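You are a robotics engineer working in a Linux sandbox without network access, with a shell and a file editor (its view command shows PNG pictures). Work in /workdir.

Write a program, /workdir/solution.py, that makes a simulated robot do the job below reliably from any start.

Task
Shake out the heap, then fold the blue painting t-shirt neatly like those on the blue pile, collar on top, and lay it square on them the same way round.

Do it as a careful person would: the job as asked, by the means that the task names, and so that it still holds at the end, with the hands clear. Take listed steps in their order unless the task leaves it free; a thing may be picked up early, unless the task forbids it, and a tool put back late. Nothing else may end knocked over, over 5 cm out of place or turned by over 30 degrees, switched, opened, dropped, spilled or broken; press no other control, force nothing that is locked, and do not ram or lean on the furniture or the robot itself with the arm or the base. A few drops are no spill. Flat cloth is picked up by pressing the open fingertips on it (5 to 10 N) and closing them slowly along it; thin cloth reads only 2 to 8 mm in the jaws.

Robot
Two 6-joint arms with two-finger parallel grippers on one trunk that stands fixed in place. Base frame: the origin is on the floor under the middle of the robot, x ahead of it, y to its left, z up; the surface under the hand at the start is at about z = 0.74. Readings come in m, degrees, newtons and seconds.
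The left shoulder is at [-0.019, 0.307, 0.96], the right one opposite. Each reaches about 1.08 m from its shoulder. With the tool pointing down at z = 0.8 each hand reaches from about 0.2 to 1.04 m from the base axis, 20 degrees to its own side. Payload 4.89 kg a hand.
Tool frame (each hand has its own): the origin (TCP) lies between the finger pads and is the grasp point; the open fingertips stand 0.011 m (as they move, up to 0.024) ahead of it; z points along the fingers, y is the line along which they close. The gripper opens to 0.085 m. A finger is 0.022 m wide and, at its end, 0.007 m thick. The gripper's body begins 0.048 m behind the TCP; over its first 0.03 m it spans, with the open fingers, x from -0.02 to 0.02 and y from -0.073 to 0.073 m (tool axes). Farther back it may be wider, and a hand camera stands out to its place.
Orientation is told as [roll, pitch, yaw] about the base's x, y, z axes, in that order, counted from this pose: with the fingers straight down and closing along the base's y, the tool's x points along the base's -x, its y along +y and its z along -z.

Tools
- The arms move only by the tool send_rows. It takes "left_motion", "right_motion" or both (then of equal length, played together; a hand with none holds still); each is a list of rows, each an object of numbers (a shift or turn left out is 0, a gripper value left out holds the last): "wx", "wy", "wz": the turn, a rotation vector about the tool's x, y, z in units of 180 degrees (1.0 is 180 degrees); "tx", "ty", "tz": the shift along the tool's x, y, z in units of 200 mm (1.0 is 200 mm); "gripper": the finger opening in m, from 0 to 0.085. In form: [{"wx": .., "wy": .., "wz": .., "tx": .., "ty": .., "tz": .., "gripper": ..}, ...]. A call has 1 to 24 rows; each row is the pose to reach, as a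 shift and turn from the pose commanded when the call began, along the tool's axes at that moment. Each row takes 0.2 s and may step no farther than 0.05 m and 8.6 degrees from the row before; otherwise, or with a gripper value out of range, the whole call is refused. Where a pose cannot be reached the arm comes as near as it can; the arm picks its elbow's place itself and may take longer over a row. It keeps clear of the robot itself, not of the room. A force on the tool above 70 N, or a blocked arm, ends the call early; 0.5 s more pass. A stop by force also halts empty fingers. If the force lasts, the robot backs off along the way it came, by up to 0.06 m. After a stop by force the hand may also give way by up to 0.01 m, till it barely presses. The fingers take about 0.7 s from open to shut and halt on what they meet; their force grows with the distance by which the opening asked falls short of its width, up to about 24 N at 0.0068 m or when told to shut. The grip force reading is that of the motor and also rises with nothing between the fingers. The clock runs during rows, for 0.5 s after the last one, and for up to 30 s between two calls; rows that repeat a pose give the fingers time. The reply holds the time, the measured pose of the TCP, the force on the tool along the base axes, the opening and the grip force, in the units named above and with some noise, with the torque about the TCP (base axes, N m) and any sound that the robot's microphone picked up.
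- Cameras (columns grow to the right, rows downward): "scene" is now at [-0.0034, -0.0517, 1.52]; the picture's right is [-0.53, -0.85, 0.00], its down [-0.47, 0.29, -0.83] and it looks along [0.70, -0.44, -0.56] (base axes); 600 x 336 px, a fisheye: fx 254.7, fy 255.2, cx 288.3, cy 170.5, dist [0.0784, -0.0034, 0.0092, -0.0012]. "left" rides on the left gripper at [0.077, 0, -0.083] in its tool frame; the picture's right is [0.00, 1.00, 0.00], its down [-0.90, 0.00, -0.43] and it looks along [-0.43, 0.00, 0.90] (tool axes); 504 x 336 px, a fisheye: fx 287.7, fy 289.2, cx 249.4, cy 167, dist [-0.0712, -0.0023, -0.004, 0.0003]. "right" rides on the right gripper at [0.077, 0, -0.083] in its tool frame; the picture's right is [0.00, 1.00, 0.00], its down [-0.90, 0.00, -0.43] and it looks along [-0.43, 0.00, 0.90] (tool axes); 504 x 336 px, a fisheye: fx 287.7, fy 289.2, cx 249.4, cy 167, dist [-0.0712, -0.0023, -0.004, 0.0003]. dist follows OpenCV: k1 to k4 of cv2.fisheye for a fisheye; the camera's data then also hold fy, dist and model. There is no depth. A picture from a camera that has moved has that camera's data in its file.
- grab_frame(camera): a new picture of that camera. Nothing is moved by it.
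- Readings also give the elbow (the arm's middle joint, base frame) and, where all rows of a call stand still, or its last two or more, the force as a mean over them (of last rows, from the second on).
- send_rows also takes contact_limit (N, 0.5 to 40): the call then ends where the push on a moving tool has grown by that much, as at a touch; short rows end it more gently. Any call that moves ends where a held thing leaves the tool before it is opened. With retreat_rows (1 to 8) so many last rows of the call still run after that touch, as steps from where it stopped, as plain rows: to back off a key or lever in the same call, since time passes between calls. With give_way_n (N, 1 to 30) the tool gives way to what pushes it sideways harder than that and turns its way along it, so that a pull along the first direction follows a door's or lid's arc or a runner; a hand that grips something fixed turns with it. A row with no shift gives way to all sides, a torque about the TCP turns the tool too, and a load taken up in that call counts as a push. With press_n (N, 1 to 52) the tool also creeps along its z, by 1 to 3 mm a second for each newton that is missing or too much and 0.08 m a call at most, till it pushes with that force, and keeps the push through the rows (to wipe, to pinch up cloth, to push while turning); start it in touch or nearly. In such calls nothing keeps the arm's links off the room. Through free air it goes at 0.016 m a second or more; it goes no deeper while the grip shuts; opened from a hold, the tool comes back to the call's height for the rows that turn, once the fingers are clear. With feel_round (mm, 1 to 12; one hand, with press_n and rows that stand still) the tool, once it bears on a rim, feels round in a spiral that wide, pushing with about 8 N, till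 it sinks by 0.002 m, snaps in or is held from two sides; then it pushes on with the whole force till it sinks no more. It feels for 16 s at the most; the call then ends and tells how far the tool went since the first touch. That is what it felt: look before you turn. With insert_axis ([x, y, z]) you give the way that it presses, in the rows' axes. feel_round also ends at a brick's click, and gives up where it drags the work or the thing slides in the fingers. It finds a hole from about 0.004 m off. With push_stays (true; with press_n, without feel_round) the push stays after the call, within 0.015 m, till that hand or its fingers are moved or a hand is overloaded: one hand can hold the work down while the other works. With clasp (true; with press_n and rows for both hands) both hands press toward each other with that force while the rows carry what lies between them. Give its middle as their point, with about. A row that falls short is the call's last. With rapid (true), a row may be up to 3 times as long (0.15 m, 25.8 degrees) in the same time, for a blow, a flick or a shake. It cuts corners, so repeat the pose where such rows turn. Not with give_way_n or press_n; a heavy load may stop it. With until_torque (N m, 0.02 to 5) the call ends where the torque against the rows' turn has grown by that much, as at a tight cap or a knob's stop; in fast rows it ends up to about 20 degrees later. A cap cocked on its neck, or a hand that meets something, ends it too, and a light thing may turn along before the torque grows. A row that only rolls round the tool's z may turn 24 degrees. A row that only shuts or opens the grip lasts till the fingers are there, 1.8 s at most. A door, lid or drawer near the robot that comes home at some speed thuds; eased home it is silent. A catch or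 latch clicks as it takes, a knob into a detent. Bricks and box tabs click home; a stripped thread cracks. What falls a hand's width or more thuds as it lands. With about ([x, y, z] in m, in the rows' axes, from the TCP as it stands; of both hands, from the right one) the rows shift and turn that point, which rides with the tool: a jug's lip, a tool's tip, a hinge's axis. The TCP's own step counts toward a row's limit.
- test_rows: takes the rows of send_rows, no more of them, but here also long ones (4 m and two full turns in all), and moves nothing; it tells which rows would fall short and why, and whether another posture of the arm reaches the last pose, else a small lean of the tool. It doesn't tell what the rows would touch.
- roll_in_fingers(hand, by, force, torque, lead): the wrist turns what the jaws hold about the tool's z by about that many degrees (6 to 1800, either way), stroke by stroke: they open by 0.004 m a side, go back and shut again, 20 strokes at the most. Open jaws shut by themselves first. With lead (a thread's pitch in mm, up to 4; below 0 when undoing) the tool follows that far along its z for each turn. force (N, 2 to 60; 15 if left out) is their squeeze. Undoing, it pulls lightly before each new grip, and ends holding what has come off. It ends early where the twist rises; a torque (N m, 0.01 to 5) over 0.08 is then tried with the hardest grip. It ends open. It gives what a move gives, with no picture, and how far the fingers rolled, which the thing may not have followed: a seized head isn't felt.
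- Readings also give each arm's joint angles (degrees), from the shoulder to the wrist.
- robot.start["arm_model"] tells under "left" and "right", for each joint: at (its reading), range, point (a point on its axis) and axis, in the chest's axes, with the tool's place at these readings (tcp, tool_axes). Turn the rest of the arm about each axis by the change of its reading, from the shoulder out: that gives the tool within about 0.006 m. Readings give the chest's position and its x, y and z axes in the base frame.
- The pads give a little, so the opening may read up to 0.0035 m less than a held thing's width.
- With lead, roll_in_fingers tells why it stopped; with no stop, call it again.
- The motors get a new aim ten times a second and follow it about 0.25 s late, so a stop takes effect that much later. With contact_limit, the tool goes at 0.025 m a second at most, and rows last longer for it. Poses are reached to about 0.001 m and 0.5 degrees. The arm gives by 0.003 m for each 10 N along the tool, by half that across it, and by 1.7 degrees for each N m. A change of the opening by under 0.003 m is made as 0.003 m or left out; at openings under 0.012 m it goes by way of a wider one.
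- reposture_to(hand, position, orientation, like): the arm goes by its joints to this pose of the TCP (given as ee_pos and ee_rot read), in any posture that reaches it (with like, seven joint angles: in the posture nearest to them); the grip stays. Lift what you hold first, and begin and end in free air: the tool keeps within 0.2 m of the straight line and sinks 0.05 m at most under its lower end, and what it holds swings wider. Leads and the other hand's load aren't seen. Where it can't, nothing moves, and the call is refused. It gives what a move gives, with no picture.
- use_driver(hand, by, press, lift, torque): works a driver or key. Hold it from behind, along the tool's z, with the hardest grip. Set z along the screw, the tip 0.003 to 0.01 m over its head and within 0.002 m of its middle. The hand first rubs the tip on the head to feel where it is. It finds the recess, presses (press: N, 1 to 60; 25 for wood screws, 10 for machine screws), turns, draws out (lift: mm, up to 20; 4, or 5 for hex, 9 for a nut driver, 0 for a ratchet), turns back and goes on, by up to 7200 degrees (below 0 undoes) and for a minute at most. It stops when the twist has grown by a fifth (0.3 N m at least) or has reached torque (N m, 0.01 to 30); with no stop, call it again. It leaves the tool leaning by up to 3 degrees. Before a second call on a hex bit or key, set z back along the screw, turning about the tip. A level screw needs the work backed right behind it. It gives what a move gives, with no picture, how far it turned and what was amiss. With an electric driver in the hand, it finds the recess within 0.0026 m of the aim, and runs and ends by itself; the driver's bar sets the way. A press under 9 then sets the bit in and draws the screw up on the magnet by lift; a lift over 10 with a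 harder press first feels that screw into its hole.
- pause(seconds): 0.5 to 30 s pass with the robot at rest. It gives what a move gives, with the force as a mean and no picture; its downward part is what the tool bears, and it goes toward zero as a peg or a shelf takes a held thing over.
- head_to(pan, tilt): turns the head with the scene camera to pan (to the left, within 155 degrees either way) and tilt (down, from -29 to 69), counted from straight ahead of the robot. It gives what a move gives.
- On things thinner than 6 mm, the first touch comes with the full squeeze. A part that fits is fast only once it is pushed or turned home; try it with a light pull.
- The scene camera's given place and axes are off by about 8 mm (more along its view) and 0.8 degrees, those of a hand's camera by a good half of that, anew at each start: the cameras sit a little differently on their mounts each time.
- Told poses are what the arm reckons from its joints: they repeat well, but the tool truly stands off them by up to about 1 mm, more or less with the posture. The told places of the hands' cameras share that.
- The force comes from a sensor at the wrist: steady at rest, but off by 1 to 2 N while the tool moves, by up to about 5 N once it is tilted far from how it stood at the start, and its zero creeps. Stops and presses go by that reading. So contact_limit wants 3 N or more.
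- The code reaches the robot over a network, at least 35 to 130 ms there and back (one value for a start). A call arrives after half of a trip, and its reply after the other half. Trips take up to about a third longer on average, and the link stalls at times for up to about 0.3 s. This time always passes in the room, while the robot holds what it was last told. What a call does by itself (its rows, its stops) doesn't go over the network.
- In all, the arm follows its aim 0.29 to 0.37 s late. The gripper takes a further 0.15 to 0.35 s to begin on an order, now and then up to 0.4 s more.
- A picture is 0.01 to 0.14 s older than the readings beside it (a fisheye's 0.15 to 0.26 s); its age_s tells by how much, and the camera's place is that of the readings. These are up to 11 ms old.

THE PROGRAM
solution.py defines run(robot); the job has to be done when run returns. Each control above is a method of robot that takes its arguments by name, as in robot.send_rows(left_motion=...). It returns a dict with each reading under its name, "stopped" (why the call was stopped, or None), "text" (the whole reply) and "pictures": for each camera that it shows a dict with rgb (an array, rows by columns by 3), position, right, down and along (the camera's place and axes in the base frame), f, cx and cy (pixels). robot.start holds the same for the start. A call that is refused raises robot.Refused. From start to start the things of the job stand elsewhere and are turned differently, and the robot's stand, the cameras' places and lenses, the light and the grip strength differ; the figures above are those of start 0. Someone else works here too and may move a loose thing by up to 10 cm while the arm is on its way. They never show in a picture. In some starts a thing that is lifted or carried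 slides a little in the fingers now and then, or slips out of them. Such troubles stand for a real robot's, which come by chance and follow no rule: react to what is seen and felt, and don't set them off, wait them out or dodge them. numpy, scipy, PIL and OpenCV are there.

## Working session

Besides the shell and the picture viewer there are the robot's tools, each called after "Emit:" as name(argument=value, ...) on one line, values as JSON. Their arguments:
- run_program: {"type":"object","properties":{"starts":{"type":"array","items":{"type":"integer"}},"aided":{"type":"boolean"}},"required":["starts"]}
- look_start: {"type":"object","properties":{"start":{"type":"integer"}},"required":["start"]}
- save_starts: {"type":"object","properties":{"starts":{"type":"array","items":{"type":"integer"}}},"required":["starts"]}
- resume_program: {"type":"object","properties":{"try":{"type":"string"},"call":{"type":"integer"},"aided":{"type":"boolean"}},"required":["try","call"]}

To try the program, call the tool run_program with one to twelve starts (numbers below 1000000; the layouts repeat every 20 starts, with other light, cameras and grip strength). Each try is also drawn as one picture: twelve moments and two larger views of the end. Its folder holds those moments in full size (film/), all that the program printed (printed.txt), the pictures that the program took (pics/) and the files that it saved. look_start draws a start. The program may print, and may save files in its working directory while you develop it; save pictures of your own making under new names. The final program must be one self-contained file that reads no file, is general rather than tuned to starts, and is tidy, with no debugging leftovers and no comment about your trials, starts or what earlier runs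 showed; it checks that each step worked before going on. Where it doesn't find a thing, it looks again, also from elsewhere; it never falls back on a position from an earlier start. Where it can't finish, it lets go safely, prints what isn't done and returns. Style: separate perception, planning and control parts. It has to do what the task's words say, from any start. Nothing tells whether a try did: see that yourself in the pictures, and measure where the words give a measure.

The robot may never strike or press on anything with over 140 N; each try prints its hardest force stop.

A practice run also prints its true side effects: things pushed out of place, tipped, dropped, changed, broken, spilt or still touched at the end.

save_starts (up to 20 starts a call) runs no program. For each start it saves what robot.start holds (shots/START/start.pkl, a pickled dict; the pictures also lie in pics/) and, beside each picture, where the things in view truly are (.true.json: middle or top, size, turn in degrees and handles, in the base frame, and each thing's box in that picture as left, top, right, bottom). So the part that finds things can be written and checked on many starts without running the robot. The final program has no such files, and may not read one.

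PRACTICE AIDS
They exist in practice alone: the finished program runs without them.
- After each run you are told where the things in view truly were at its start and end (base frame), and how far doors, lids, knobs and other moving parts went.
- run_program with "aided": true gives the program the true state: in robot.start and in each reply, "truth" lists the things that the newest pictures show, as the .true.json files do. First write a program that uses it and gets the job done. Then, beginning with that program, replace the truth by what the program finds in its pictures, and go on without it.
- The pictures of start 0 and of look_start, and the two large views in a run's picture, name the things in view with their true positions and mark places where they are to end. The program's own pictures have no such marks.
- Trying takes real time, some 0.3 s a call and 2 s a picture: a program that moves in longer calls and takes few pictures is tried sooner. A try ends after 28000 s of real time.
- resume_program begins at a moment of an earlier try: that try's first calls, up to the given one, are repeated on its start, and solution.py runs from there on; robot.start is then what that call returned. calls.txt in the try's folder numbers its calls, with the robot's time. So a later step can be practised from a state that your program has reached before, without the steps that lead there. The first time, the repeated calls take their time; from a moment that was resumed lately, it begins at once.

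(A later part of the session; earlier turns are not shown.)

```bash
cd /workdir && cat prog/2_planning.py
```

```text
# ------------------------------------------------------------------ planning
#
# A spot is (x, y, height, yaw, lean x, lean y) of a hand's closed fingertips:
# they close along the heading yaw + 90 and point off the vertical by the lean.
# Tracks give each hand a list of spots, to be passed in step.

ARM_BASES = {"left": np.array([0.06, 0.42]), "right": np.array([0.06, -0.42])}
SIDES = {"left": 1, "right": -1}
SHOULDER_Z = 0.96
ARM_OFFSET = 0.134
WRIST_LINK = 0.1
TIP_TO_WRIST = 0.266
TCP_TO_TIP = 0.024
MAX_STRETCH = 0.8
MAX_ROLL = 168
MAX_PINCH_LEAN = 28
SHELF_X, SHELF_Z = 0.72, 1.21
TABLE_LEFT = 0.115
POINTING_DOWN = np.diag([-1.0, 1.0, -1.0])

# Where both hands reach what each step needs: the left hand's places for shaking
# and at the ends of the strokes that lay the shirt out, and the hem for the folds.
WORK_PLACE = np.array([0.56, -0.45])
SHAKE_PLACE = np.array([0.55, -0.3])
LAY_ENDS = {"any": Frame((0.72, -0.3), 0), "away": Frame((0.768, -0.29), 3), "toward": Frame((0.36, -0.355), 188)}
SIDE_FOLD_FRAME = Frame((0.525, -0.32), -82)
DRAPE_FRAME = Frame((0.755, -0.38), 182)

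EDGE_BITE = 0.008
CORNER_INSET = 0.022
SIDE_FOLD_SLACK = np.array([0.005, 0.014])
HALF_FOLD_SLACK = 0.014
SPLAY = 12
DOUBLED_AT = 0.37
CORNER_SKEW = 20
CORNER_BACK = 0.042
CORNER_JAWS = 0.036
CORNER_LEAN = 4
CORNER_SPREAD = 0.003
FINAL_ROLL = 175
FINAL_SPLAY = 45
SLEEVE_GRIP = 0.15
SLEEVE_PATH = ((0, 0, 0.002, 0), (0.02, 0.03, 0.11, 0), (0.065, 0.008, 0.012, 0))
SLEEVE_STRETCH = 0.008
HANDOVER = np.array([0.55, -0.32])
TABLE_FRONT = 0.325


def spot(place, height, closing, lean=(0.0, 0.0)):
    return np.array([*place, height, closing - 90, *lean], float)


def raised(spots, height):
    return spots + np.array([0, 0, height, 0, 0, 0])


def outward(hand, place):
    """Heading of the plane in which the arm bends when its wrist is over a place."""
    offset = place[:2] - ARM_BASES[hand]
    skew = np.arcsin(ARM_OFFSET / max(np.linalg.norm(offset), 1.1 * ARM_OFFSET))
    return heading_of(offset) + SIDES[hand] * np.degrees(skew)


def lean_rotation(lean):
    return Rotation.from_rotvec(np.radians(lean) @ np.array([[0, -1, 0], [1, 0, 0]]))


def lean_to_reach(hand, tip, lean, direction, limit):
    """The lean, grown toward a direction just enough to let the arm reach a point and stay off the shelf."""
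    leans = lean + np.outer(np.arange(0.0, 70.0, 0.25), direction)
    along = lean_rotation(leans).apply([0, 0, -1])
    wrist = tip - TIP_TO_WRIST * along
    out = np.sqrt(np.maximum(np.sum((wrist[:, :2] - ARM_BASES[hand]) ** 2, 1) - ARM_OFFSET ** 2, 0))
    slant = np.arctan2(along[:, :2] @ unit(outward(hand, tip)), -along[:, 2])
    stretch = np.hypot(out - WRIST_LINK * np.cos(slant), wrist[:, 2] - SHOULDER_Z - WRIST_LINK * np.sin(slant))
    works = (stretch <= MAX_STRETCH) & ((wrist[:, 0] < SHELF_X) | (wrist[:, 2] < SHELF_Z))
    first = works.argmax()
    return leans[first] if works[first] and (first == 0 or np.linalg.norm(leans[first]) <= limit) else None


def tool_pose(hand, spot):
    """TCP and tool axes for a spot. Near the table the hand leans, if it can, with both fingertips level."""
    tip, height, yaw = np.append(spot[:2], TABLE_Z + spot[2]), spot[2], spot[3]
    out = outward(hand, tip)
    askew = wrap(yaw - out, 0, 180)
    level = np.interp(abs(askew), [55, 75], [1, 0]) * np.interp(height, [0.02, 0.1], [1, 0])
    limit = max(np.interp(height, [0.0, 0.2], [34, 65]), np.linalg.norm(spot[4:]) + 12)
    for share in (level, level / 2, 0):
        lean = lean_to_reach(hand, tip, spot[4:], unit(out + share * askew), limit)
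        if lean is not None:
            axes = (lean_rotation(lean) * Rotation.from_euler("z", yaw, degrees=True)).as_matrix() @ POINTING_DOWN
            return tip - TCP_TO_TIP * axes[:, 2] + [0, 0, fingertip_dip(axes)], axes
    raise Setback(f"the {hand} hand does not reach there")


def spot_at(hand, position, axes):
    """The spot of a hand with this TCP and these tool axes."""
    tip, along = position + TCP_TO_TIP * axes[:, 2], axes[:, 2]
    lean = np.degrees(np.arccos(min(-along[2], 1))) * unit(heading_of(along))
    yaw = heading_of(-lean_rotation(lean).inv().apply(axes[:, 0]))
    roll = wrist_roll(hand, position, axes, yaw)
    return spot(tip[:2], tip[2] - TABLE_Z - fingertip_dip(axes), yaw + 90 + wrap(roll) - roll, lean)


def fingertip_dip(axes):
    """How far the lowest corner of leaning fingertips lies under their middle."""
    return 0.011 * abs(axes[2, 0]) + 0.007 * abs(axes[2, 1])


def level_closing(hand, place, closing):
    """The closing line nearest to a wanted one with which both fingertips can press on a place, or None."""
    for turn in sorted(range(-90, 91, 10), key=abs):
        try:
            _, axes = tool_pose(hand, spot(place, 0.0, closing + turn))
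        except Setback:
            continue
        if abs(axes[2, 1]) < 0.05 and -axes[2, 2] > np.cos(np.radians(MAX_PINCH_LEAN)):
            return closing + turn
    return None


def wrist_roll(hand, position, axes, yaw):
    """The angle of the arm's last joint in a pose."""
    out = outward(hand, position + (TCP_TO_TIP - TIP_TO_WRIST) * axes[:, 2])
    zero = np.cross(axes[:, 2], [*unit(out + 90), 0])
    return wrap(heading_of(-zero @ axes), yaw - out)


def orient(tracks):
    """The tracks with each hand turned by half turns so that its wrist has room and its camera is clear."""
    poses = {hand: [tool_pose(hand, spot) for spot in track] for hand, track in tracks.items()}
    oriented = {}
    for hand, track in tracks.items():
        others = [poses[other] for other in tracks if other != hand]
        wrist_rolls = np.array([wrist_roll(hand, *pose, spot[3]) for pose, spot in zip(poses[hand], track)])
        choices = []
        for half_turns in range(-4, 5):
            option = np.array(track) + [0, 0, 0, 180 * half_turns, 0, 0]
            rolls = np.abs(wrist_rolls + 180 * half_turns)
            if rolls.max() < MAX_ROLL:
                cameras = [position + axes @ [0.09 * (-1) ** half_turns, 0, -0.08] for position, axes in poses[hand]]
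                choices.append((camera_risk(cameras, others) + rolls.mean() / 1e4, option))
        if not choices:
            raise Setback(f"the {hand} wrist cannot turn that far")
        oriented[hand] = min(choices, key=lambda choice: choice[0])[1]
    return oriented


def camera_risk(cameras, other_tracks):
    """By how much a camera comes too near to the table or to the other hand."""
    risks = [TABLE_Z + 0.075 - camera[2] for camera in cameras]
    for track in other_tracks:
        risks += [0.16 - np.linalg.norm(position - 0.08 * axes[:, 2] - camera)
                  for camera, (position, axes) in zip(cameras, track)]
    return max(0.0, *risks)


def corner_pairs(patch, pile, trail):
    """Pairs of corners to hold a crumpled shirt by, the most promising first.

    An edge that trailed when the shirt was laid down has fallen open, so its ends come before the
    two corners that lie farthest apart.
    """
    u, v = pile.frame.local(patch.outline)
    off_pile = (np.abs(u) > pile.width / 2 + 0.035) | (np.abs(v) > pile.length / 2 + 0.035)
    outline = patch.outline[off_pile & (patch.outline[:, 0] > TABLE_FRONT)]
    if len(outline) < 3:
        return []
    hull = cv2.convexHull(outline.astype(np.float32))[:, 0]
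    apart = np.linalg.norm(hull[:, None] - hull[None], axis=-1)
    pairs = [hull[list(np.unravel_index(apart.argmax(), apart.shape))]]
    if trail is not None:
        pairs[:0] = [hull[[np.argmax(hull @ unit(trail + turn)) for turn in turns]]
                     for turns in ((50, -50), (0, 120), (0, -120))]
    return [pair for pair in pairs if np.linalg.norm(pair[0] - pair[1]) > 0.15]


def inside(patch, corner, depth):
    """A place on the cloth a little in from a corner of its outline."""
    cloth = CHART[patch.mask]
    inward = cloth[np.linalg.norm(cloth - corner, axis=1) < 0.035].mean(0) - corner
    return corner + depth * inward / np.linalg.norm(inward)


class Hold:
    """Two hands holding the shirt up by two corners, and the stroke that lays it down."""

    def __init__(self, grips, drop, end):
        self.grips = dict(zip(HANDS, sorted(grips, key=lambda place: -place @ unit(100))))
        self.drop, self.end = drop, end
        self.line = wrap(end.heading + 90, 90, 180)
        apart = self.grips["left"] - self.grips["right"]
        self.span = np.linalg.norm(apart)
        line = wrap(heading_of(apart), self.line)
        closings = {hand: level_closing(hand, grip, line + 90) for hand, grip in self.grips.items()}
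        for hand, closing in closings.items():
            if closing is None:
                raise OutOfReach(self.grips[hand])
        self.closings = {hand: closing - line + self.line for hand, closing in closings.items()}
        rest = [self.at(SHAKE_PLACE, drop + 0.05, self.span), *self.stations(self.span)]
        tracks = orient({hand: [spot(grip, 0.002, closings[hand]), *(spots[hand] for spots in rest)]
                         for hand, grip in self.grips.items()})
        self.pinch = {hand: track[0] for hand, track in tracks.items()}
        self.closings = {hand: track[-1][3] + 90 for hand, track in tracks.items()}

    def at(self, place, height, span):
        places = {"left": place, "right": place - span * unit(self.line)}
        return {hand: spot(places[hand], height, self.closings[hand]) for hand in HANDS}

    def middle_when_laid(self, span):
        return self.end.at(0, -self.drop / 2) - span / 2 * unit(self.line)

    def aloft(self, span):
        return self.at(SHAKE_PLACE, self.drop + 0.05, span)

    def stations(self, span):
        """The stroke: the lower edge touches down on the move, and the rest is drawn out ahead of it."""
        back = 0.95 * (self.drop - 0.04)
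        return [self.at(self.end.at(0, -short), height, span)
                for short, height in ((back + 0.035, self.drop + 0.02), (back, self.drop - 0.04), (0.0, 0.018))]

    def lift(self, span):
        return {hand: [raised(self.pinch[hand], 0.12), self.aloft(span)[hand]] for hand in HANDS}

    def stroke(self, span):
        return {hand: [spots[hand] for spots in self.stations(span)] for hand in HANDS}


def plan_hem_hold(shirt, bite):
    """The hold by the hem's corners that lays the shirt out face down."""
    grips = [inside(shirt.patch, shirt.frame.at(*shirt.hem_corner(side)), bite) for side in (1, -1)]
    left, right = sorted(grips, key=lambda place: -place @ unit(100))
    top_faces_robot = shirt.frame.v @ unit(heading_of(left - right) + 90) > 0
    return Hold(grips, FULL_LENGTH + 0.01, LAY_ENDS["away" if top_faces_robot != shirt.face_up else "toward"])


def plan_fetch(grip, height=0.03):
    """The track on which the right hand drags a part of the shirt to where both hands reach it."""
    closing = level_closing("right", grip, heading_of(HANDOVER - grip))
    if closing is None:
        raise Lost("the shirt is out of reach")
    return orient({"right": [spot(grip, 0.002, closing), spot(grip, height, closing), spot(HANDOVER, 0.015, closing)]})


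def frames_between(start, end, count):
    turn = wrap(end.heading - start.heading)
    return [Frame(start.origin + share * (end.origin - start.origin), start.heading + share * turn)
            for share in np.linspace(0, 1, count)]


def clear_of(pile, frame, half_width):
    """A shirt's frame, shifted to the right as far as its hem needs to pass the pile."""
    near, right = pile.corners(0.015).min(0)
    hem = frame.at(np.linspace(-half_width, half_width, 9), 0.0)
    excess = np.minimum(hem[:, 1] - right, hem[:, 0] - near + 0.02).max()
    return Frame(frame.origin - [0, max(excess, 0)], frame.heading)


def plan_slide(shirt, goal, pile):
    """Tracks for two hands pressing on the shirt's leading corners to move it to another frame."""
    turn = wrap(goal.heading - shirt.frame.heading)
    lead, reach = -np.sign(turn) or 1, shirt.width / 2 - 0.035
    middles = frames_between(*(frame.moved(0, FULL_LENGTH / 2) for frame in (shirt.frame, goal)), 3 + round(abs(turn) / 6))
    frames = [shirt.frame] + [clear_of(pile, middle.moved(0, -FULL_LENGTH / 2), shirt.width / 2) for middle in middles[1:]]
    for side in (lead, -lead):
        for v in (0.035, 0.08, 0.13):
            points = {"left": (side * reach, v), "right": (-side * 0.9 * reach, 0.345)}
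            if all(level_closing(hand, step.at(*point), 0) is not None
                   for hand, point in points.items() for step in frames):
                return orient({hand: [spot(step.at(*point), 0.004, step.heading + 90) for step in frames]
                               for hand, point in points.items()})
    raise Setback("the hem is out of the left hand's reach")


def plan_sleeve_lift(shirt, side, bite):
    """The track that lifts a sleeve by its shoulder and sets it down farther in, so that its cuff trails free."""
    u, out = shirt.neck[0] + side * SLEEVE_GRIP, side * shirt.frame.u
    v, closing = shirt.edges.top_at(u) - bite, shirt.frame.heading + side * 25
    return orient({"right": [spot(shirt.frame.at(u - side * inward, v - back), height, closing, lean * out)
                             for inward, back, height, lean in SLEEVE_PATH]})


def plan_sleeve_pull(shirt, side, bite):
    """The track that draws a sleeve out flat by the tip of its cuff."""
    tip = shirt.frame.at(*shirt.sleeve_tip(side))
    grip = inside(shirt.patch, tip, bite)
    way = shirt.frame.at(shirt.neck[0] + side * (CUFF_OUT + SLEEVE_STRETCH), shirt.neck[1] - CUFF_DOWN) - tip
    return orient({"right": [spot(grip + share * way, height, shirt.frame.heading + 90)
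                             for share, height in ((0, 0.002), (0.3, 0.025), (0.8, 0.02), (1, 0.006))]})


def arc(start, end, closing, landing, lean=(0.0, 0.0), steps=8):
    """The track that folds a pinched edge over from start to end."""
    radius = np.linalg.norm(end - start) / 2
    return [spot(start + (end - start) * (1 - np.cos(angle)) / 2,
                 0.003 + 0.9 * radius * np.sin(angle) + (landing - 0.003) * angle / np.pi, closing, lean)
            for angle in np.linspace(0, np.pi, steps + 1)]


def plan_side_fold(shirt, side, at_hem, at_neck, bite):
    """Tracks that fold one side over, by its hem corner and its sleeve, along a line with these values of u."""
    ends = shirt.frame.at(np.array([at_hem, at_neck]) + side * SIDE_FOLD_SLACK, np.array([0.0, shirt.neck[1]]))
    crease = Frame(ends[0], heading_of(ends[1] - ends[0]))
    grips = {"left": shirt.frame.at(*shirt.hem_corner(side) + [-side * bite, 0.016]),
             "right": shirt.frame.at(*shirt.sleeve_tip(side) + [-side * (bite + 0.004), 0])}
    return orient({hand: arc(grip, crease.mirror(grip), crease.heading + 90, landing=0.008 if hand == "left" else 0.012)
                   for hand, grip in grips.items()})


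def plan_drape(strip, pile, length, bite):
    """Tracks that take the strip by its hem and lay its lower half on the pile, in line with it.

    The hem is first doubled back, so that the strip is short enough to be slid in front of the pile.
    """
    reach = strip.width / 2 - CORNER_INSET
    fold = strip.frame.moved(0, (DOUBLED_AT + bite + HALF_FOLD_SLACK) / 2)
    held = DOUBLED_AT - strip.frame.local(fold.origin)[1]
    front = pile.frame.moved(0, -pile.length / 2 - 0.03, 180)
    front = front.moved(max(front.at(-strip.width / 2, 0.21)[1] - TABLE_LEFT, 0), 0)
    gate = Frame((min(fold.origin[0], pile.corners()[:, 0].min() - 0.025), fold.origin[1] + 0.04), 180)
    way = [gate, *frames_between(gate, front, 4)[1:]]
    hem = strip.length - HALF_FOLD_SLACK - 1.5 * length
    tracks = {}
    for hand, side in SIDES.items():
        u, lean = -side * reach, SPLAY * side * strip.frame.u
        back = arc(strip.frame.at(u, strip.hem_at(u) + bite), fold.at(u, held), fold.heading, 0.012, lean)
        across = [spot(frame.at(u, held), 0.012, wrap(frame.heading, fold.heading), lean) for frame in way]
        forth = arc(front.at(u, held), pile.frame.at(-u, hem - bite), wrap(front.heading, fold.heading), pile.height + 0.008, lean)
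        tracks[hand] = back + across + forth[1:]
    tracks = orient(tracks)
    parts = slice(len(back)), slice(len(back), len(back) + len(way)), slice(len(back) + len(way), None)
    return [{hand: track[part] for hand, track in tracks.items()} for part in parts]


def plan_last_fold(top, pile, length, bite):
    """Tracks that fold the shoulders over onto the pile; the hands lean apart and roll, so that the collar turns too.

    Each begins with the place of the open jaws and the place where they have shut.
    """
    skew = np.radians(CORNER_SKEW)
    beyond = CORNER_BACK + bite * np.sin(skew)
    left, right = top.sides
    reach = (left - right) / 2 - bite * np.cos(skew)
    source = top.frame.moved((left + right) / 2, -beyond, 180)
    target = pile.frame.moved(0, length / 2 - beyond)
    radius = np.linalg.norm(target.origin - source.origin) / 2
    tracks = {}
    for hand, side in SIDES.items():
        closing = source.heading + side * (90 + CORNER_SKEW)
        grip, lean = source.at(side * reach, 0), -CORNER_LEAN * unit(closing)
        track = [spot(grip + CORNER_JAWS / 2 * unit(closing), 0.0, closing, lean), spot(grip, 0.0, closing, lean)]
        for angle in np.linspace(0, 180, 9)[1:]:
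            share, roll = (1 - np.cos(np.radians(angle))) / 2, angle * FINAL_ROLL / 180
            frame = Frame(source.origin + share * (target.origin - source.origin),
                          source.heading + share * wrap(target.heading - source.heading))
            height = 0.92 * radius * np.sin(np.radians(angle)) + (pile.height + 0.02) * np.sqrt(share)
            outward_line = frame.heading + side * (90 + CORNER_SKEW * (1 - roll / 90))
            splay = np.interp(angle, [0, 45, 90, 180], [CORNER_LEAN, 50, 62, FINAL_SPLAY])
            track.append(spot(frame.at(side * (reach + CORNER_SPREAD * share), 0), height,
                              outward_line + side * roll, -splay * unit(outward_line)))
        tracks[hand] = track
    return orient(tracks)
```

```bash
cd /workdir && cat prog/3_control.py
```

```text
# ------------------------------------------------------------------- control

OPEN = 0.085
PARKED = {"left": spot((0.42, 0.34), 0.33, 90), "right": spot((0.5, -0.62), 0.36, 90)}
PINCH_FORCE = 6
SLIDE_FORCE = 5
SHOVE_FORCE = 7
FEEL_FORCE = 7
EMPTY_GAP = 0.001


class Hands:
    """Moves the two hands from spot to spot and works their fingers."""

    def __init__(self, robot):
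        self.robot = robot
        self.reading = robot.start
        self.holding = set()

    def pose(self, hand):
        turn = Rotation.from_euler("xyz", self.reading[f"{hand}_ee_rot"], degrees=True)
        return np.array(self.reading[f"{hand}_ee_pos"]), turn.as_matrix() @ POINTING_DOWN

    def spot(self, hand):
        return spot_at(hand, *self.pose(hand))

    def grips_cloth(self, hand):
        return self.reading[f"{hand}_finger_gap"] >= EMPTY_GAP

    def send(self, rows, **options):
        self.reading = self.robot.send_rows(**{f"{hand}_motion": motion for hand, motion in rows.items()}, **options)
        if self.reading["stopped"]:
            raise Setback(self.reading["stopped"])
        if any("out of reach" in name for name in self.reading):
            raise Setback("a hand fell short of its aim")
        if not all(map(self.grips_cloth, self.holding)):
            raise Setback("the cloth is not in the fingers")

    def row(self, hand, pose):
        position, axes = self.pose(hand)
        shift = axes.T @ (pose[0] - position) / 0.2
        turn = Rotation.from_matrix(axes.T @ pose[1]).as_rotvec() / np.pi
        return dict(zip(("tx", "ty", "tz", "wx", "wy", "wz"), map(float, [*shift, *turn])))

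    def go(self, tracks, gap=None, rest=0, rapid=False, **options):
        """Takes the hands along their tracks in step, and keeps them at the end for some rows."""
        limits = np.array([0.115, 21] if rapid else [0.04, 7.2])
        last = {hand: self.spot(hand) for hand in tracks}
        poses = {hand: [self.pose(hand)] for hand in tracks}
        for stop in zip(*tracks.values()):
            stop = dict(zip(tracks, stop))
            count = max(steps_between(poses[hand][-1], tool_pose(hand, stop[hand]), *limits) for hand in tracks)
            for share in np.linspace(0, 1, count + 1)[1:]:
                goals = {hand: tool_pose(hand, last[hand] + share * (stop[hand] - last[hand])) for hand in tracks}
                parts = max(steps_between(poses[hand][-1], goals[hand], *1.1 * limits) for hand in tracks)
                for hand in tracks:
                    poses[hand] += poses_between(poses[hand][-1], goals[hand], parts)
            last = stop
        poses = {hand: way[1:] + way[-1:] * rest for hand, way in poses.items()}
        fingers = {} if gap is None else {"gripper": gap}
        for first in range(0, len(next(iter(poses.values()))), 24):
            self.send({hand: [{**self.row(hand, pose), **fingers} for pose in way[first:first + 24]]
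                       for hand, way in poses.items()}, rapid=rapid, **options)

    def move(self, spots, **options):
        self.go({hand: [spot] for hand, spot in spots.items()}, **options)

    def touch_down(self, spots, gap, clearance=0.06):
        self.move({hand: raised(spot, clearance) for hand, spot in spots.items()}, gap=gap, rapid=True)
        self.go({hand: [raised(spot, 0.012), spot] for hand, spot in spots.items()})

    def draw_back(self, hands, distance=0.05):
        """Takes the hands off the cloth along their fingers."""
        spots = {}
        for hand in hands:
            position, axes = self.pose(hand)
            spots[hand] = spot_at(hand, position - distance * axes[:, 2], axes)
        self.move(spots)

    def pinch(self, spots, width=0.03, clearance=0.06):
        """Presses the open fingertips on the cloth and closes them along it."""
        self.touch_down(spots, width, clearance)
        self.holding |= set(spots)
        self.send({hand: [{"gripper": width}] * 2 + [{"gripper": 0.0}] for hand in spots}, press_n=PINCH_FORCE)

    def gather(self, tracks, width):
        """Pins the cloth with the inner fingers and sweeps its edges up against them with the outer ones."""
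        self.touch_down({hand: track[0] for hand, track in tracks.items()}, width)
        self.holding |= set(tracks)
        shares = np.r_[np.zeros(4), np.linspace(0, 1, 6), np.ones(3)]
        rows = {}
        for hand, track in tracks.items():
            position, axes = self.pose(hand)
            shift = np.append(track[1][:2] - track[0][:2], 0)
            rows[hand] = [{**self.row(hand, (position + moved * shift, axes)), "gripper": float(width * (1 - shut))}
                          for moved, shut in zip(shares, shares[1:])]
        self.send(rows, press_n=PINCH_FORCE)

    def release(self, width=0.03):
        hands, self.holding = self.holding, set()
        if hands:
            self.send({hand: [{"gripper": width}] for hand in hands})
            self.draw_back(hands)

    def carry(self, tracks, **options):
        """Pinches the cloth at the start of the tracks and lets it go at their end."""
        self.pinch({hand: track[0] for hand, track in tracks.items()}, **options)
        self.go({hand: track[1:] for hand, track in tracks.items()})
        self.release()

    def slide(self, tracks):
        """Presses the fingertips on the cloth and takes it along."""
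        self.touch_down({hand: track[0] for hand, track in tracks.items()}, 0.012)
        self.go({hand: [track[0], track[0], *track] for hand, track in tracks.items()}, press_n=SLIDE_FORCE)
        self.draw_back(tracks)

    def bear_down(self, hands, force):
        """Lets the hands sink till they press on what lies under them, and tells the heights of the fingertips."""
        for _ in range(5):
            self.send({hand: [{"tz": 0.0}] * 6 for hand in hands}, press_n=force)
            if all(self.reading[f"{hand}_wrist_force"][2] > force / 2 for hand in hands):
                return {hand: self.spot(hand)[2] for hand in hands}
        raise Setback("the fingertips meet nothing")

    def shove(self, tracks):
        """Presses what the fingers hold on the cloth under it, and takes both along."""
        heights = self.bear_down(tracks, SHOVE_FORCE)
        self.go({hand: [raised(spot, heights[hand] - spot[2]) for spot in track] for hand, track in tracks.items()})

    def feel_height(self, hand, place, at_most):
        self.touch_down({hand: spot(place, at_most, 90)}, 0.012, 0.03)
        height = self.bear_down([hand], FEEL_FORCE)[hand]
        self.draw_back([hand])
        return height

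    def tension(self, line):
        """How hard the hands are drawn toward each other along a heading."""
        return np.subtract(self.reading["right_mean force"], self.reading["left_mean force"])[:2] @ unit(line) / 2

    def shake(self, spots):
        self.go({hand: [spot, *[raised(spot, 0.07), spot] * 3] for hand, spot in spots.items()}, rest=3, rapid=True)


def steps_between(start, end, step, turn):
    angle = np.degrees(Rotation.from_matrix(start[1].T @ end[1]).magnitude())
    return 1 + int(max(np.linalg.norm(end[0] - start[0]) / step, angle / turn))


def poses_between(start, end, count):
    turn = Rotation.from_matrix(start[1].T @ end[1]).as_rotvec()
    return [(start[0] + share * (end[0] - start[0]), start[1] @ Rotation.from_rotvec(share * turn).as_matrix())
            for share in np.linspace(0, 1, count + 1)[1:]]


class Eyes:
    """Looks at the table with the right hand's camera."""

    def __init__(self, robot, hands):
        self.robot, self.hands = robot, hands
        self.mount = np.zeros(6)
        self.pile = self.pile_seen_by = None
        self.shirt_place = None

    def picture(self, place, height, ahead=0.08, aside=0.0, yaw=0.0):
        """A picture with a place that far ahead of the fingertips and to their left."""
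        viewpoint = spot(Frame(place, yaw).at(-aside, -ahead), height, yaw + 90)
        self.hands.move({"left": PARKED["left"], "right": viewpoint}, gap=OPEN, rest=2, rapid=True)
        return self.robot.grab_frame(camera="right")["pictures"]["right"]

    def camera(self, *view, **options):
        return Camera(self.picture(*view, **options), self.mount)

    def survey(self):
        """Finds the pile and the heap, and corrects the camera's mount with views of the pile's print."""
        for place in ((0.53, -0.25), (0.66, -0.1), (0.66, -0.45), (0.5, 0.0)):
            patches = find_patches(self.camera(place, 0.46), 0.03)
            printed = max(patches, key=lambda patch: patch.printed.sum(), default=None)
            if printed is None or printed.printed.sum() < 100:
                continue
            mark = CHART[printed.printed].mean(0)
            height = self.hands.feel_height("right", mark + 0.02 * unit(heading_of(printed.centre - mark)), 0.065)
            views = ((0.24, 0.0, 0.0, 0), (0.44, 0.18, 0.15, 0), (0.44, 0.04, -0.2, 0),
                     (0.28, 0.06, 0.0, 65), (0.2, 0.08, 0.06, -55))
            mount = calibrate([self.picture(mark, *view) for view in views], mark, height)
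            if mount is not None:
                self.mount = mount
                others = [patch.centre for patch in patches if patch is not printed]
                self.shirt_place = others[0] if others else WORK_PLACE
                self.find_pile(printed.centre, height)
                return
        raise Setback("the pile of folded shirts is not to be seen")

    def find_pile(self, place, height):
        for look_height in (0.24, 0.32, 0.42):
            patches = find_patches(self.camera(place, look_height, 0.03), height)
            if patches:
                patch = min(patches, key=lambda patch: np.linalg.norm(patch.centre - place))
                place = patch.centre
                if patch.whole and patch.printed.sum() > 100:
                    pile = measure_folded(patch, heading_of(patch.centre - CHART[patch.printed].mean(0)), height)
                    if pile.fill > 0.85:
                        self.pile, self.pile_seen_by = pile, patch.camera
                        return
        raise Setback("the pile of folded shirts is not to be seen")

    def shirt(self, look_height=0.46, ahead=0.11, height=CLOTH_HEIGHT):
        """The shirt that is being folded, looked for where it was left and then all over the table."""
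        place, patch = self.shirt_place, None
        search = [np.array([0.62, y]) for y in (-0.45, -0.1, -0.7)]
        for _ in range(6):
            camera = self.camera(np.clip(place, [0.33 + ahead, -0.8], [0.75, 0.05]), look_height, ahead)
            patches = find_patches(camera, height, self.pile.silhouette(camera))
            look_height, ahead = 0.52, 0.11
            if patches:
                patch, place = patches[0], patches[0].centre
                if patch.whole:
                    break
            elif search:
                place = search.pop(0)
        if patch is None:
            raise Lost("the shirt is not to be seen")
        self.shirt_place = patch.centre
        return patch
```

```bash
cd /workdir && cat prog/4_job.py; cat prog/dev.py prog/variant.py build.sh ed.py pv.py ov.py dig.py
```

```text
# ------------------------------------------------------------------- the job

TAUT = 1.2
MAX_SPAN = 0.56
HEAP_DROP = 0.3
PACKAGE_HEIGHT = 0.015
ROUNDED_EDGES = 0.008
MAX_STEPS = 40
SLEEVE_ROUNDS = 2
CORNER_BITE = 0.012


class Job:
    def __init__(self, robot):
        self.hands = Hands(robot)
        self.eyes = Eyes(robot, self.hands)
        self.misses = 0
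        self.body_width = BODY_WIDTH
        self.collar_heading = 0.0
        self.shaken, self.trail, self.sleeve_rounds = False, None, 0

    def do(self):
        """Each step looks first, and tells which step comes next."""
        self.eyes.survey()
        step = self.open_out
        for _ in range(MAX_STEPS):
            try:
                step = step()
                self.misses = 0
            except Setback as setback:
                print("Trying again:", setback)
                self.misses += 1
                self.put_down()
            if step is None:
                return
        raise Lost("the shirt is not folded and stacked")

    @property
    def bite(self):
        """How far in from an edge to pinch: farther after a miss."""
        return EDGE_BITE + 0.005 * (self.misses % 4)

    @property
    def size(self):
        return self.eyes.pile.width + ROUNDED_EDGES, self.eyes.pile.length + ROUNDED_EDGES

    def open_out(self):
        """Shakes the shirt out by two corners, then by its hem, till it lies open and face down."""
        patch = self.eyes.shirt()
        shirt = find_laid(patch, BODY_WIDTH)
        note("open", shirt and (shirt.fit, shirt.width, shirt.length, shirt.face_up, shirt.lies_open))
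        if shirt is not None and shirt.lies_open and not shirt.face_up and self.shaken:
            self.slide(shirt, SIDE_FOLD_FRAME)
            return self.fold_near_side
        try:
            self.shake_out(plan_hem_hold(shirt, self.bite + 0.008) if shirt is not None else self.corner_hold(patch))
        except OutOfReach as corner:
            self.hands.carry(plan_fetch(corner.place))
        return self.open_out

    def corner_hold(self, patch):
        pairs = corner_pairs(patch, self.eyes.pile, self.trail)
        if not pairs:
            raise OutOfReach(patch.centre)
        grips = [inside(patch, corner, self.bite + 0.01) for corner in pairs[0]]
        if self.shaken:
            return Hold(grips, FULL_LENGTH + 0.01, LAY_ENDS["away"])
        return Hold(grips, HEAP_DROP, LAY_ENDS["any"])

    def shake_out(self, hold):
        """Lifts the shirt with both hands, draws it taut, shakes it and lays it out on the table."""
        hands, span = self.hands, max(hold.span - 0.04, 0.2)
        hands.pinch(hold.pinch, clearance=0.13)
        hands.go(hold.lift(span), rest=4)
        hands.move(hold.aloft(span), rest=3)
        slack, tension = hands.tension(hold.line), 0.0
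        while span < MAX_SPAN and tension < TAUT:
            span += 0.025
            hands.move(hold.aloft(span), rest=3)
            tension = hands.tension(hold.line) - slack
            note("span", span, tension)
        span -= np.clip(0.008 * (tension - TAUT), 0, 0.02)
        hands.shake(hold.aloft(span))
        hands.go(hold.stroke(span))
        hands.release()
        self.shaken, self.trail, self.sleeve_rounds = True, hold.end.heading + 180, 0
        self.eyes.shirt_place = hold.middle_when_laid(span)

    def slide(self, shirt, goal):
        self.hands.slide(plan_slide(shirt, goal, self.eyes.pile))
        self.eyes.shirt_place = goal.at(0, FULL_LENGTH / 2)
        self.collar_heading, self.trail = goal.heading, None

    def flat_shirt(self, width):
        """The shirt, if it lies face down at full length and is about that wide."""
        shirt = find_laid(self.eyes.shirt(), width, self.collar_heading + np.arange(-81, 82, 3))
        note("laid", shirt and (shirt.fit, shirt.frame.origin, shirt.frame.heading, shirt.width, shirt.length))
        if shirt is None or shirt.face_up or shirt.length < FULL_LENGTH - 0.06:
            return None
        return shirt

    def spread_sleeves(self, shirt, sides):
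        """Frees the cuffs of rumpled sleeves and draws them out flat."""
        self.sleeve_rounds += 1
        for side in sides:
            self.hands.carry(plan_sleeve_lift(shirt, side, self.bite + 0.003), clearance=0.08)
        shirt = Laid(self.eyes.shirt(), shirt.frame, 1)
        for side in sides:
            self.hands.carry(plan_sleeve_pull(shirt, side, self.bite + 0.006), clearance=0.08)

    def fold_near_side(self):
        shirt = self.flat_shirt(BODY_WIDTH)
        if shirt is None or not shirt.lies_at(SIDE_FOLD_FRAME):
            return self.open_out
        note("sleeves", [(shirt.sleeve_tip(side) - shirt.neck, shirt.sleeve_is_flat(side)) for side in (-1, 1)], shirt.neck)
        rumpled = [side for side in (-1, 1) if not shirt.sleeve_is_flat(side)]
        if rumpled and self.sleeve_rounds < SLEEVE_ROUNDS:
            self.spread_sleeves(shirt, rumpled)
            return self.fold_near_side
        self.body_width = shirt.width
        half = self.size[0] / 2
        self.hands.carry(plan_side_fold(shirt, -1, -half, shirt.neck[0] - half, self.bite))
        return self.fold_far_side

    def fold_far_side(self):
        """Makes the strip as wide as the pile, and keeps the collar in its middle as far as that allows."""
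        width = self.size[0]
        shirt = self.flat_shirt((self.body_width + width) / 2)
        if shirt is None:
            return self.open_out
        offset, slope = shirt.edges.line(shirt.edges.right, 0.03, shirt.length - 0.07)
        crease = offset + slope * shirt.neck[1]
        note("crease", offset, crease, shirt.neck)
        at_neck = np.clip(2 * shirt.neck[0] - crease, crease + width - 0.008, crease + width + 0.008)
        self.hands.carry(plan_side_fold(shirt, 1, offset + width, at_neck, self.bite))
        return self.drape

    def drape(self):
        """Turns the strip to where both hands reach all of it, and lays its lower half on the pile."""
        hands, eyes = self.hands, self.eyes
        strip = self.flat_shirt(self.size[0])
        if strip is None:
            return self.open_out
        if not strip.lies_at(DRAPE_FRAME):
            self.slide(strip, DRAPE_FRAME)
            eyes.find_pile(eyes.pile.frame.origin, eyes.pile.height)
            note("pile", eyes.pile.frame.origin, eyes.pile.frame.heading, eyes.pile.width, eyes.pile.length, eyes.pile.height)
            return self.drape
        back, across, forth = plan_drape(strip, eyes.pile, self.size[1], self.bite + 0.003)
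        hands.pinch({hand: track[0] for hand, track in back.items()})
        hands.go({hand: track[1:] for hand, track in back.items()})
        hands.shove(across)
        hands.robot.grab_frame(camera="scene")
        hands.go(forth)
        hands.release()
        eyes.shirt_place = eyes.pile.frame.at(0, -0.2)
        return self.fold_onto_pile

    def fold_onto_pile(self):
        hands, eyes = self.hands, self.eyes
        top = Draped(eyes.shirt(0.34, 0.03, 0.008), eyes.pile)
        note("draped", top.offset, wrap(top.frame.heading - eyes.pile.frame.heading - 180), top.sides)
        tracks = plan_last_fold(top, eyes.pile, self.size[1], self.bite + CORNER_BITE)
        hands.gather(tracks, CORNER_JAWS)
        hands.go({hand: track[2:] for hand, track in tracks.items()})
        hands.robot.grab_frame(camera="scene")
        hands.release()
        return self.inspect

    def inspect(self):
        eyes, pile = self.eyes, self.eyes.pile
        camera = eyes.camera(pile.frame.origin, 0.28, 0.03)
        placed = follow_print(eyes.pile_seen_by, pile, camera, pile.frame, pile.height + PACKAGE_HEIGHT)
        note("placed", placed and (pile.frame.local(placed.origin), placed.heading - pile.frame.heading))
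        return None

    def put_down(self):
        """Lays down whatever the hands still hold in the middle of the table, and lets go."""
        hands = self.hands
        hands.holding = set(filter(hands.grips_cloth, hands.holding))
        spots = {hand: hands.spot(hand) for hand in hands.holding}
        if any(spot[2] > 0.12 for spot in spots.values()):
            hands.move({hand: PARKED[hand] for hand in HANDS if hand not in spots} or spots, rapid=True)
            shift = WORK_PLACE - np.mean([spot[:2] for spot in spots.values()], 0)
            hands.go({hand: [spot(at[:2] + shift + [ahead, 0], height, at[3] + 90)
                             for ahead, height in ((-0.08, max(at[2], 0.4)), (0.1, 0.04))] for hand, at in spots.items()})
            self.eyes.shirt_place = WORK_PLACE
        hands.holding = set(HANDS)
        try:
            hands.release()
        except Setback:
            pass


def run(robot):
    job = Job(robot)
    try:
        job.do()
    except (Lost, Setback, robot.Refused) as trouble:
        job.put_down()
        print("Not done:", trouble)


# ---- development harness
import time as _time, pickle as _pickle
_T0 = _time.time()
def _fmt(a):
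    if isinstance(a, (float, np.floating)): return f"{a:.4f}"
    if isinstance(a, (tuple, list, np.ndarray)): return "[" + " ".join(_fmt(x) for x in a) + "]"
    return str(a)
def _log(*a):
    with open("log.txt", "a") as f: f.write(" ".join(_fmt(x) for x in a) + "\n")
def note(*a): _log("#", *a)
def print(*a): _log("# PRINT", *a)
STARTS=[[0.4205, -0.5288, 1.0613], [0.4528, -0.5085, 1.055], [0.3382, -0.4999, 1.0824], [0.4233, -0.6439, 1.0675], [0.506, -0.5686, 1.0777], [0.4202, -0.5981, 1.0645], [0.5199, -0.5713, 1.0413], [0.5004, -0.6189, 1.1113], [0.4502, -0.6249, 1.0178], [0.4454, -0.5945, 1.0321], [0.3625, -0.5436, 1.07], [0.369, -0.5216, 1.0715], [0.4022, -0.4545, 1.034], [0.473, -0.5247, 1.0318], [0.3393, -0.5174, 1.0256], [0.4059, -0.5656, 1.063], [0.4299, -0.5626, 1.0106], [0.3663, -0.5486, 1.0808], [0.4152, -0.5858, 1.0324], [0.4141, -0.4803, 1.0353]]
LIMIT = 340
class _Done(BaseException): pass
class _Proxy:
    def __init__(s, r): s.r = r; s.start = r.start; s.Refused = r.Refused; s.n = 0; s.calls = 0
    def _truth(s, rep):
        if "truth" in rep:
            T = rep["truth"]; T = T["things"] if isinstance(T, dict) else T
            for t in T:
                if "painting" in t["name"]: _log("   truth", t["own_corners"], "neck", t["neck"], "open", t["lies_open"], "top", t["top_z"], "c", t["centre"])
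    def send_rows(s, **k):
        s.calls += 1
        rep = s.r.send_rows(**k)
        n = len(k.get("left_motion") or k.get("right_motion"))
        import sys; f = sys._getframe(1); names = []
        while f and f.f_code.co_name != "do": names.append(f.f_code.co_name); f = f.f_back
        _log(f"[{rep['time_s']:.1f}s/{_time.time()-_T0:.0f}] c{s.calls}", "/".join(names[::-1][:-1][:5]), n, "stop:", rep["stopped"], *[f"{h[0]}: {rep[h+'_ee_pos']} {rep[h+'_ee_rot']} F{rep[h+'_wrist_force']} g{rep[h+'_finger_gap']} {rep[h+'_gripper_force']}" for h in HANDS if h + "_motion" in k])
        ex = {a: v for a, v in rep.items() if not (a in ("stopped", "text", "pictures", "truth", "time_s", "chest position", "chest axes", "head pan, tilt") or "joints allow" in a or a.split("_", 1)[-1] in ("ee_pos", "ee_rot", "wrist_force", "moment", "finger_gap", "gripper_force", "elbow", "joint angles", "mean force"))}
        if ex: _log("   EXTRA", ex)
        if "release" in names and "draw_back" in names: s._truth(rep)
        if rep["time_s"] > LIMIT: raise _Done()
        return rep
    def grab_frame(s, **k):
        s.calls += 1
        rep = s.r.grab_frame(**k); s.n += 1
        _pickle.dump(rep, open(f"snap_{s.n:02d}.pkl", "wb")); _log(f"   snap {s.n} c{s.calls}"); s._truth(rep)
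        return rep
    def __getattr__(s, a): return getattr(s.r, a)
_run = run
def run(robot):
    k = int(np.argmin(np.linalg.norm(np.array(STARTS) - robot.start["right_ee_pos"], axis=1)))
    note("layout", k)
    variant(k)
    try: _run(_Proxy(robot))
    except _Done: note("time limit")
    except Exception:
        import traceback; note("CRASH", traceback.format_exc())
def variant(k):
    global SLEEVE_PATH, SLEEVE_GRIP, CORNER_BITE
    if k in (1, 3, 9, 16):
        SLEEVE_PATH = ((0, 0, 0.002, 0), (0.01, 0.025, 0.1, 30), (0.05, 0.005, 0.012, 20))
    if k in (6, 8, 13, 17):
        SLEEVE_PATH = ((0, 0, 0.002, 0), (-0.01, 0.035, 0.13, 0), (0.05, 0.005, 0.012, 0))
    if k in (3, 4, 6, 15): CORNER_BITE = 0.018
#!/bin/sh
cd /workdir
if [ "$1" = final ]; then cat prog/[0-4]_*.py > solution.py; else cat prog/[0-4]_*.py prog/dev.py prog/variant.py > solution.py; fi
python -m py_compile solution.py && wc -l solution.py
def sub(p,a,b,n=1):
    s=open(p).read(); assert s.count(a)>=1,(p,a); open(p,'w').write(s.replace(a,b) if n==0 else s.replace(a,b,n))
def between(p,a,b,new):
    s=open(p).read(); i=s.index(a); j=s.index(b,i) if b else len(s); open(p,'w').write(s[:i]+new+s[j:])
H,P,L,C,J=[f'/workdir/prog/{n}.py' for n in ('0_head','1_perception','2_planning','3_control','4_job')]
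"""load the program and replay its calibration for a run"""
import pickle,glob,numpy as np,os,re
src=''.join(open(f).read() for f in sorted(glob.glob('/workdir/prog/[0-4]_*.py')))
G={'note':lambda *a:None}; exec(compile(src,'sol','exec'),G); globals().update({k:v for k,v in G.items() if not k.startswith('__')})
def snap(run,k,n):
    fs=sorted(glob.glob(f'/workdir/runs/{run}_start{k}/snap_*.pkl')); return pickle.load(open(fs[n-1 if n>0 else n],'rb'))
def pic(run,k,n): return snap(run,k,n)['pictures']['right']
_m={}
def setup(run,k,h=0.041):
    if (run,k) not in _m:
        P=max(find_patches(Camera(pic(run,k,1)),0.03),key=lambda p:p.printed.sum()); mark=CHART[P.printed].mean(0)
        mount=calibrate([pic(run,k,n) for n in range(2,7)],mark,h)
        for n in (7,8):
            p=min(find_patches(Camera(pic(run,k,n),mount),h),key=lambda p:np.linalg.norm(p.centre-P.centre))
            if p.whole: break
        _m[run,k]=mount,measure_folded(p,heading_of(p.centre-CHART[p.printed].mean(0)),h),p.camera
    return _m[run,k]
def patch(run,k,n,h=0.004):
    mount,pile,_=setup(run,k); c=Camera(pic(run,k,n),mount); return find_patches(c,h,pile.silhouette(c))[0]
def truth(run,k,n,name='painting'):
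    T=snap(run,k,n)['truth']; T=T['things'] if isinstance(T,dict) else T
    return [t for t in T if name in t['name']]
import sys,glob,pickle,re,numpy as np
from geo import *; from sheet import sheet
# ov.py cols res size z run start:snap,snap ...   (centred on the blue cloth)
def view(f,res,size,z,centre=None,gain=1.35):
    p=next(iter(pickle.load(open(f,'rb'))['pictures'].values()))
    if centre is None:
        o,a=np.array(p['position']),np.array(p['along']); c=(o+a*(z-o[2])/a[2])[:2]+[0.0,0]
        for r in (0.3,0.22):
            im=ortho(p,z,c[0]-r,c[0]+r,c[1]-r,c[1]+r,0.004).astype(float); m=(im[...,2]-im[...,0])>0.05*(im[...,2]+im[...,0]+20)
            from scipy import ndimage
            lab,n=ndimage.label(m)
            if n:
                k=np.argmax(np.bincount(lab.ravel())[1:])+1; rr,cc=np.nonzero(lab==k); c=np.array([c[0]+r-(rr.min()+rr.max())/2*0.004,c[1]+r-(cc.min()+cc.max())/2*0.004])
    else: c=centre
    return np.clip(ortho(p,z,c[0]-size/2,c[0]+size/2,c[1]-size/2,c[1]+size/2,res)*gain,0,255).astype('u1')
if __name__=='__main__':
    cols,res,size,z,run=int(sys.argv[1]),*map(float,sys.argv[2:5]),sys.argv[5]; ims=[];L=[]
    for a in sys.argv[6:]:
        k,ns=a.split(':')
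        for n in ns.split(','):
            fs=sorted(glob.glob(f'runs/{run}_start{k}/snap_*.pkl')); n=int(n); f=fs[n-1 if n>0 else n]
            ims.append(view(f,res,size,z)); L.append(f'{k}:{int(f[-6:-4])}')
    sheet(ims,'view/s.png',cols,1,L)
import sys,re,glob
run=sys.argv[1]; ks=sys.argv[2:]
for d in sorted(glob.glob(f'runs/{run}_start*'),key=lambda d:int(d.split('start')[1])):
    if ks and d.split('start')[1] not in ks: continue
    print('==',d); t='0'; last=None; out=[]; spans=[]
    for l in open(d+'/log.txt'):
        m=re.match(r'\[([\d.]+)s/\d+\] c(\d+) (\S*)',l)
        if m:
            t=m.group(1); p=m.group(3).split('/'); name=p[1] if len(p)>1 and p[1] in('shake_out','slide','shirt','flat_shirt','find_pile') else p[0]
            if name not in('shirt','flat_shirt','find_pile') and name!=last: out.append(f'{name}@{float(t):.0f}')
            last=name
            if p[-1]=='pinch': out.append('g'+','.join(f'{float(x)*1000:.1f}' for x in re.findall(r' g([\d.]+)',l)))
        elif l.startswith('   snap'): 
            n=int(l.split()[1])
            if n>7: out.append(f'<{n}>')
        elif l.startswith('# span'): (out.pop() if out[-1][:2]=='s=' else 0), out.append('s=%s:%.1f'%(l.split()[2][2:5],float(l.split()[3])))
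        elif l.startswith('# layout'): pass
        elif l.startswith('#'): out.append('{'+re.sub(r'[\[\]]','',re.sub(r'(?:(?<!\d)0)?(\.\d{3})\d',r'\1',l[2:].strip())).replace('False','F').replace('True','T').replace('PRINT Trying again:','!!')+'}')
        elif 'EXTRA' in l: (out.append(l.strip()[:100]) if l.count("':")>1 or 'stops so far' not in l else 0)
        elif not l.startswith(' ') and l.strip(): out.append(l.rstrip()[:80])
    print(' ',' '.join(out))
```

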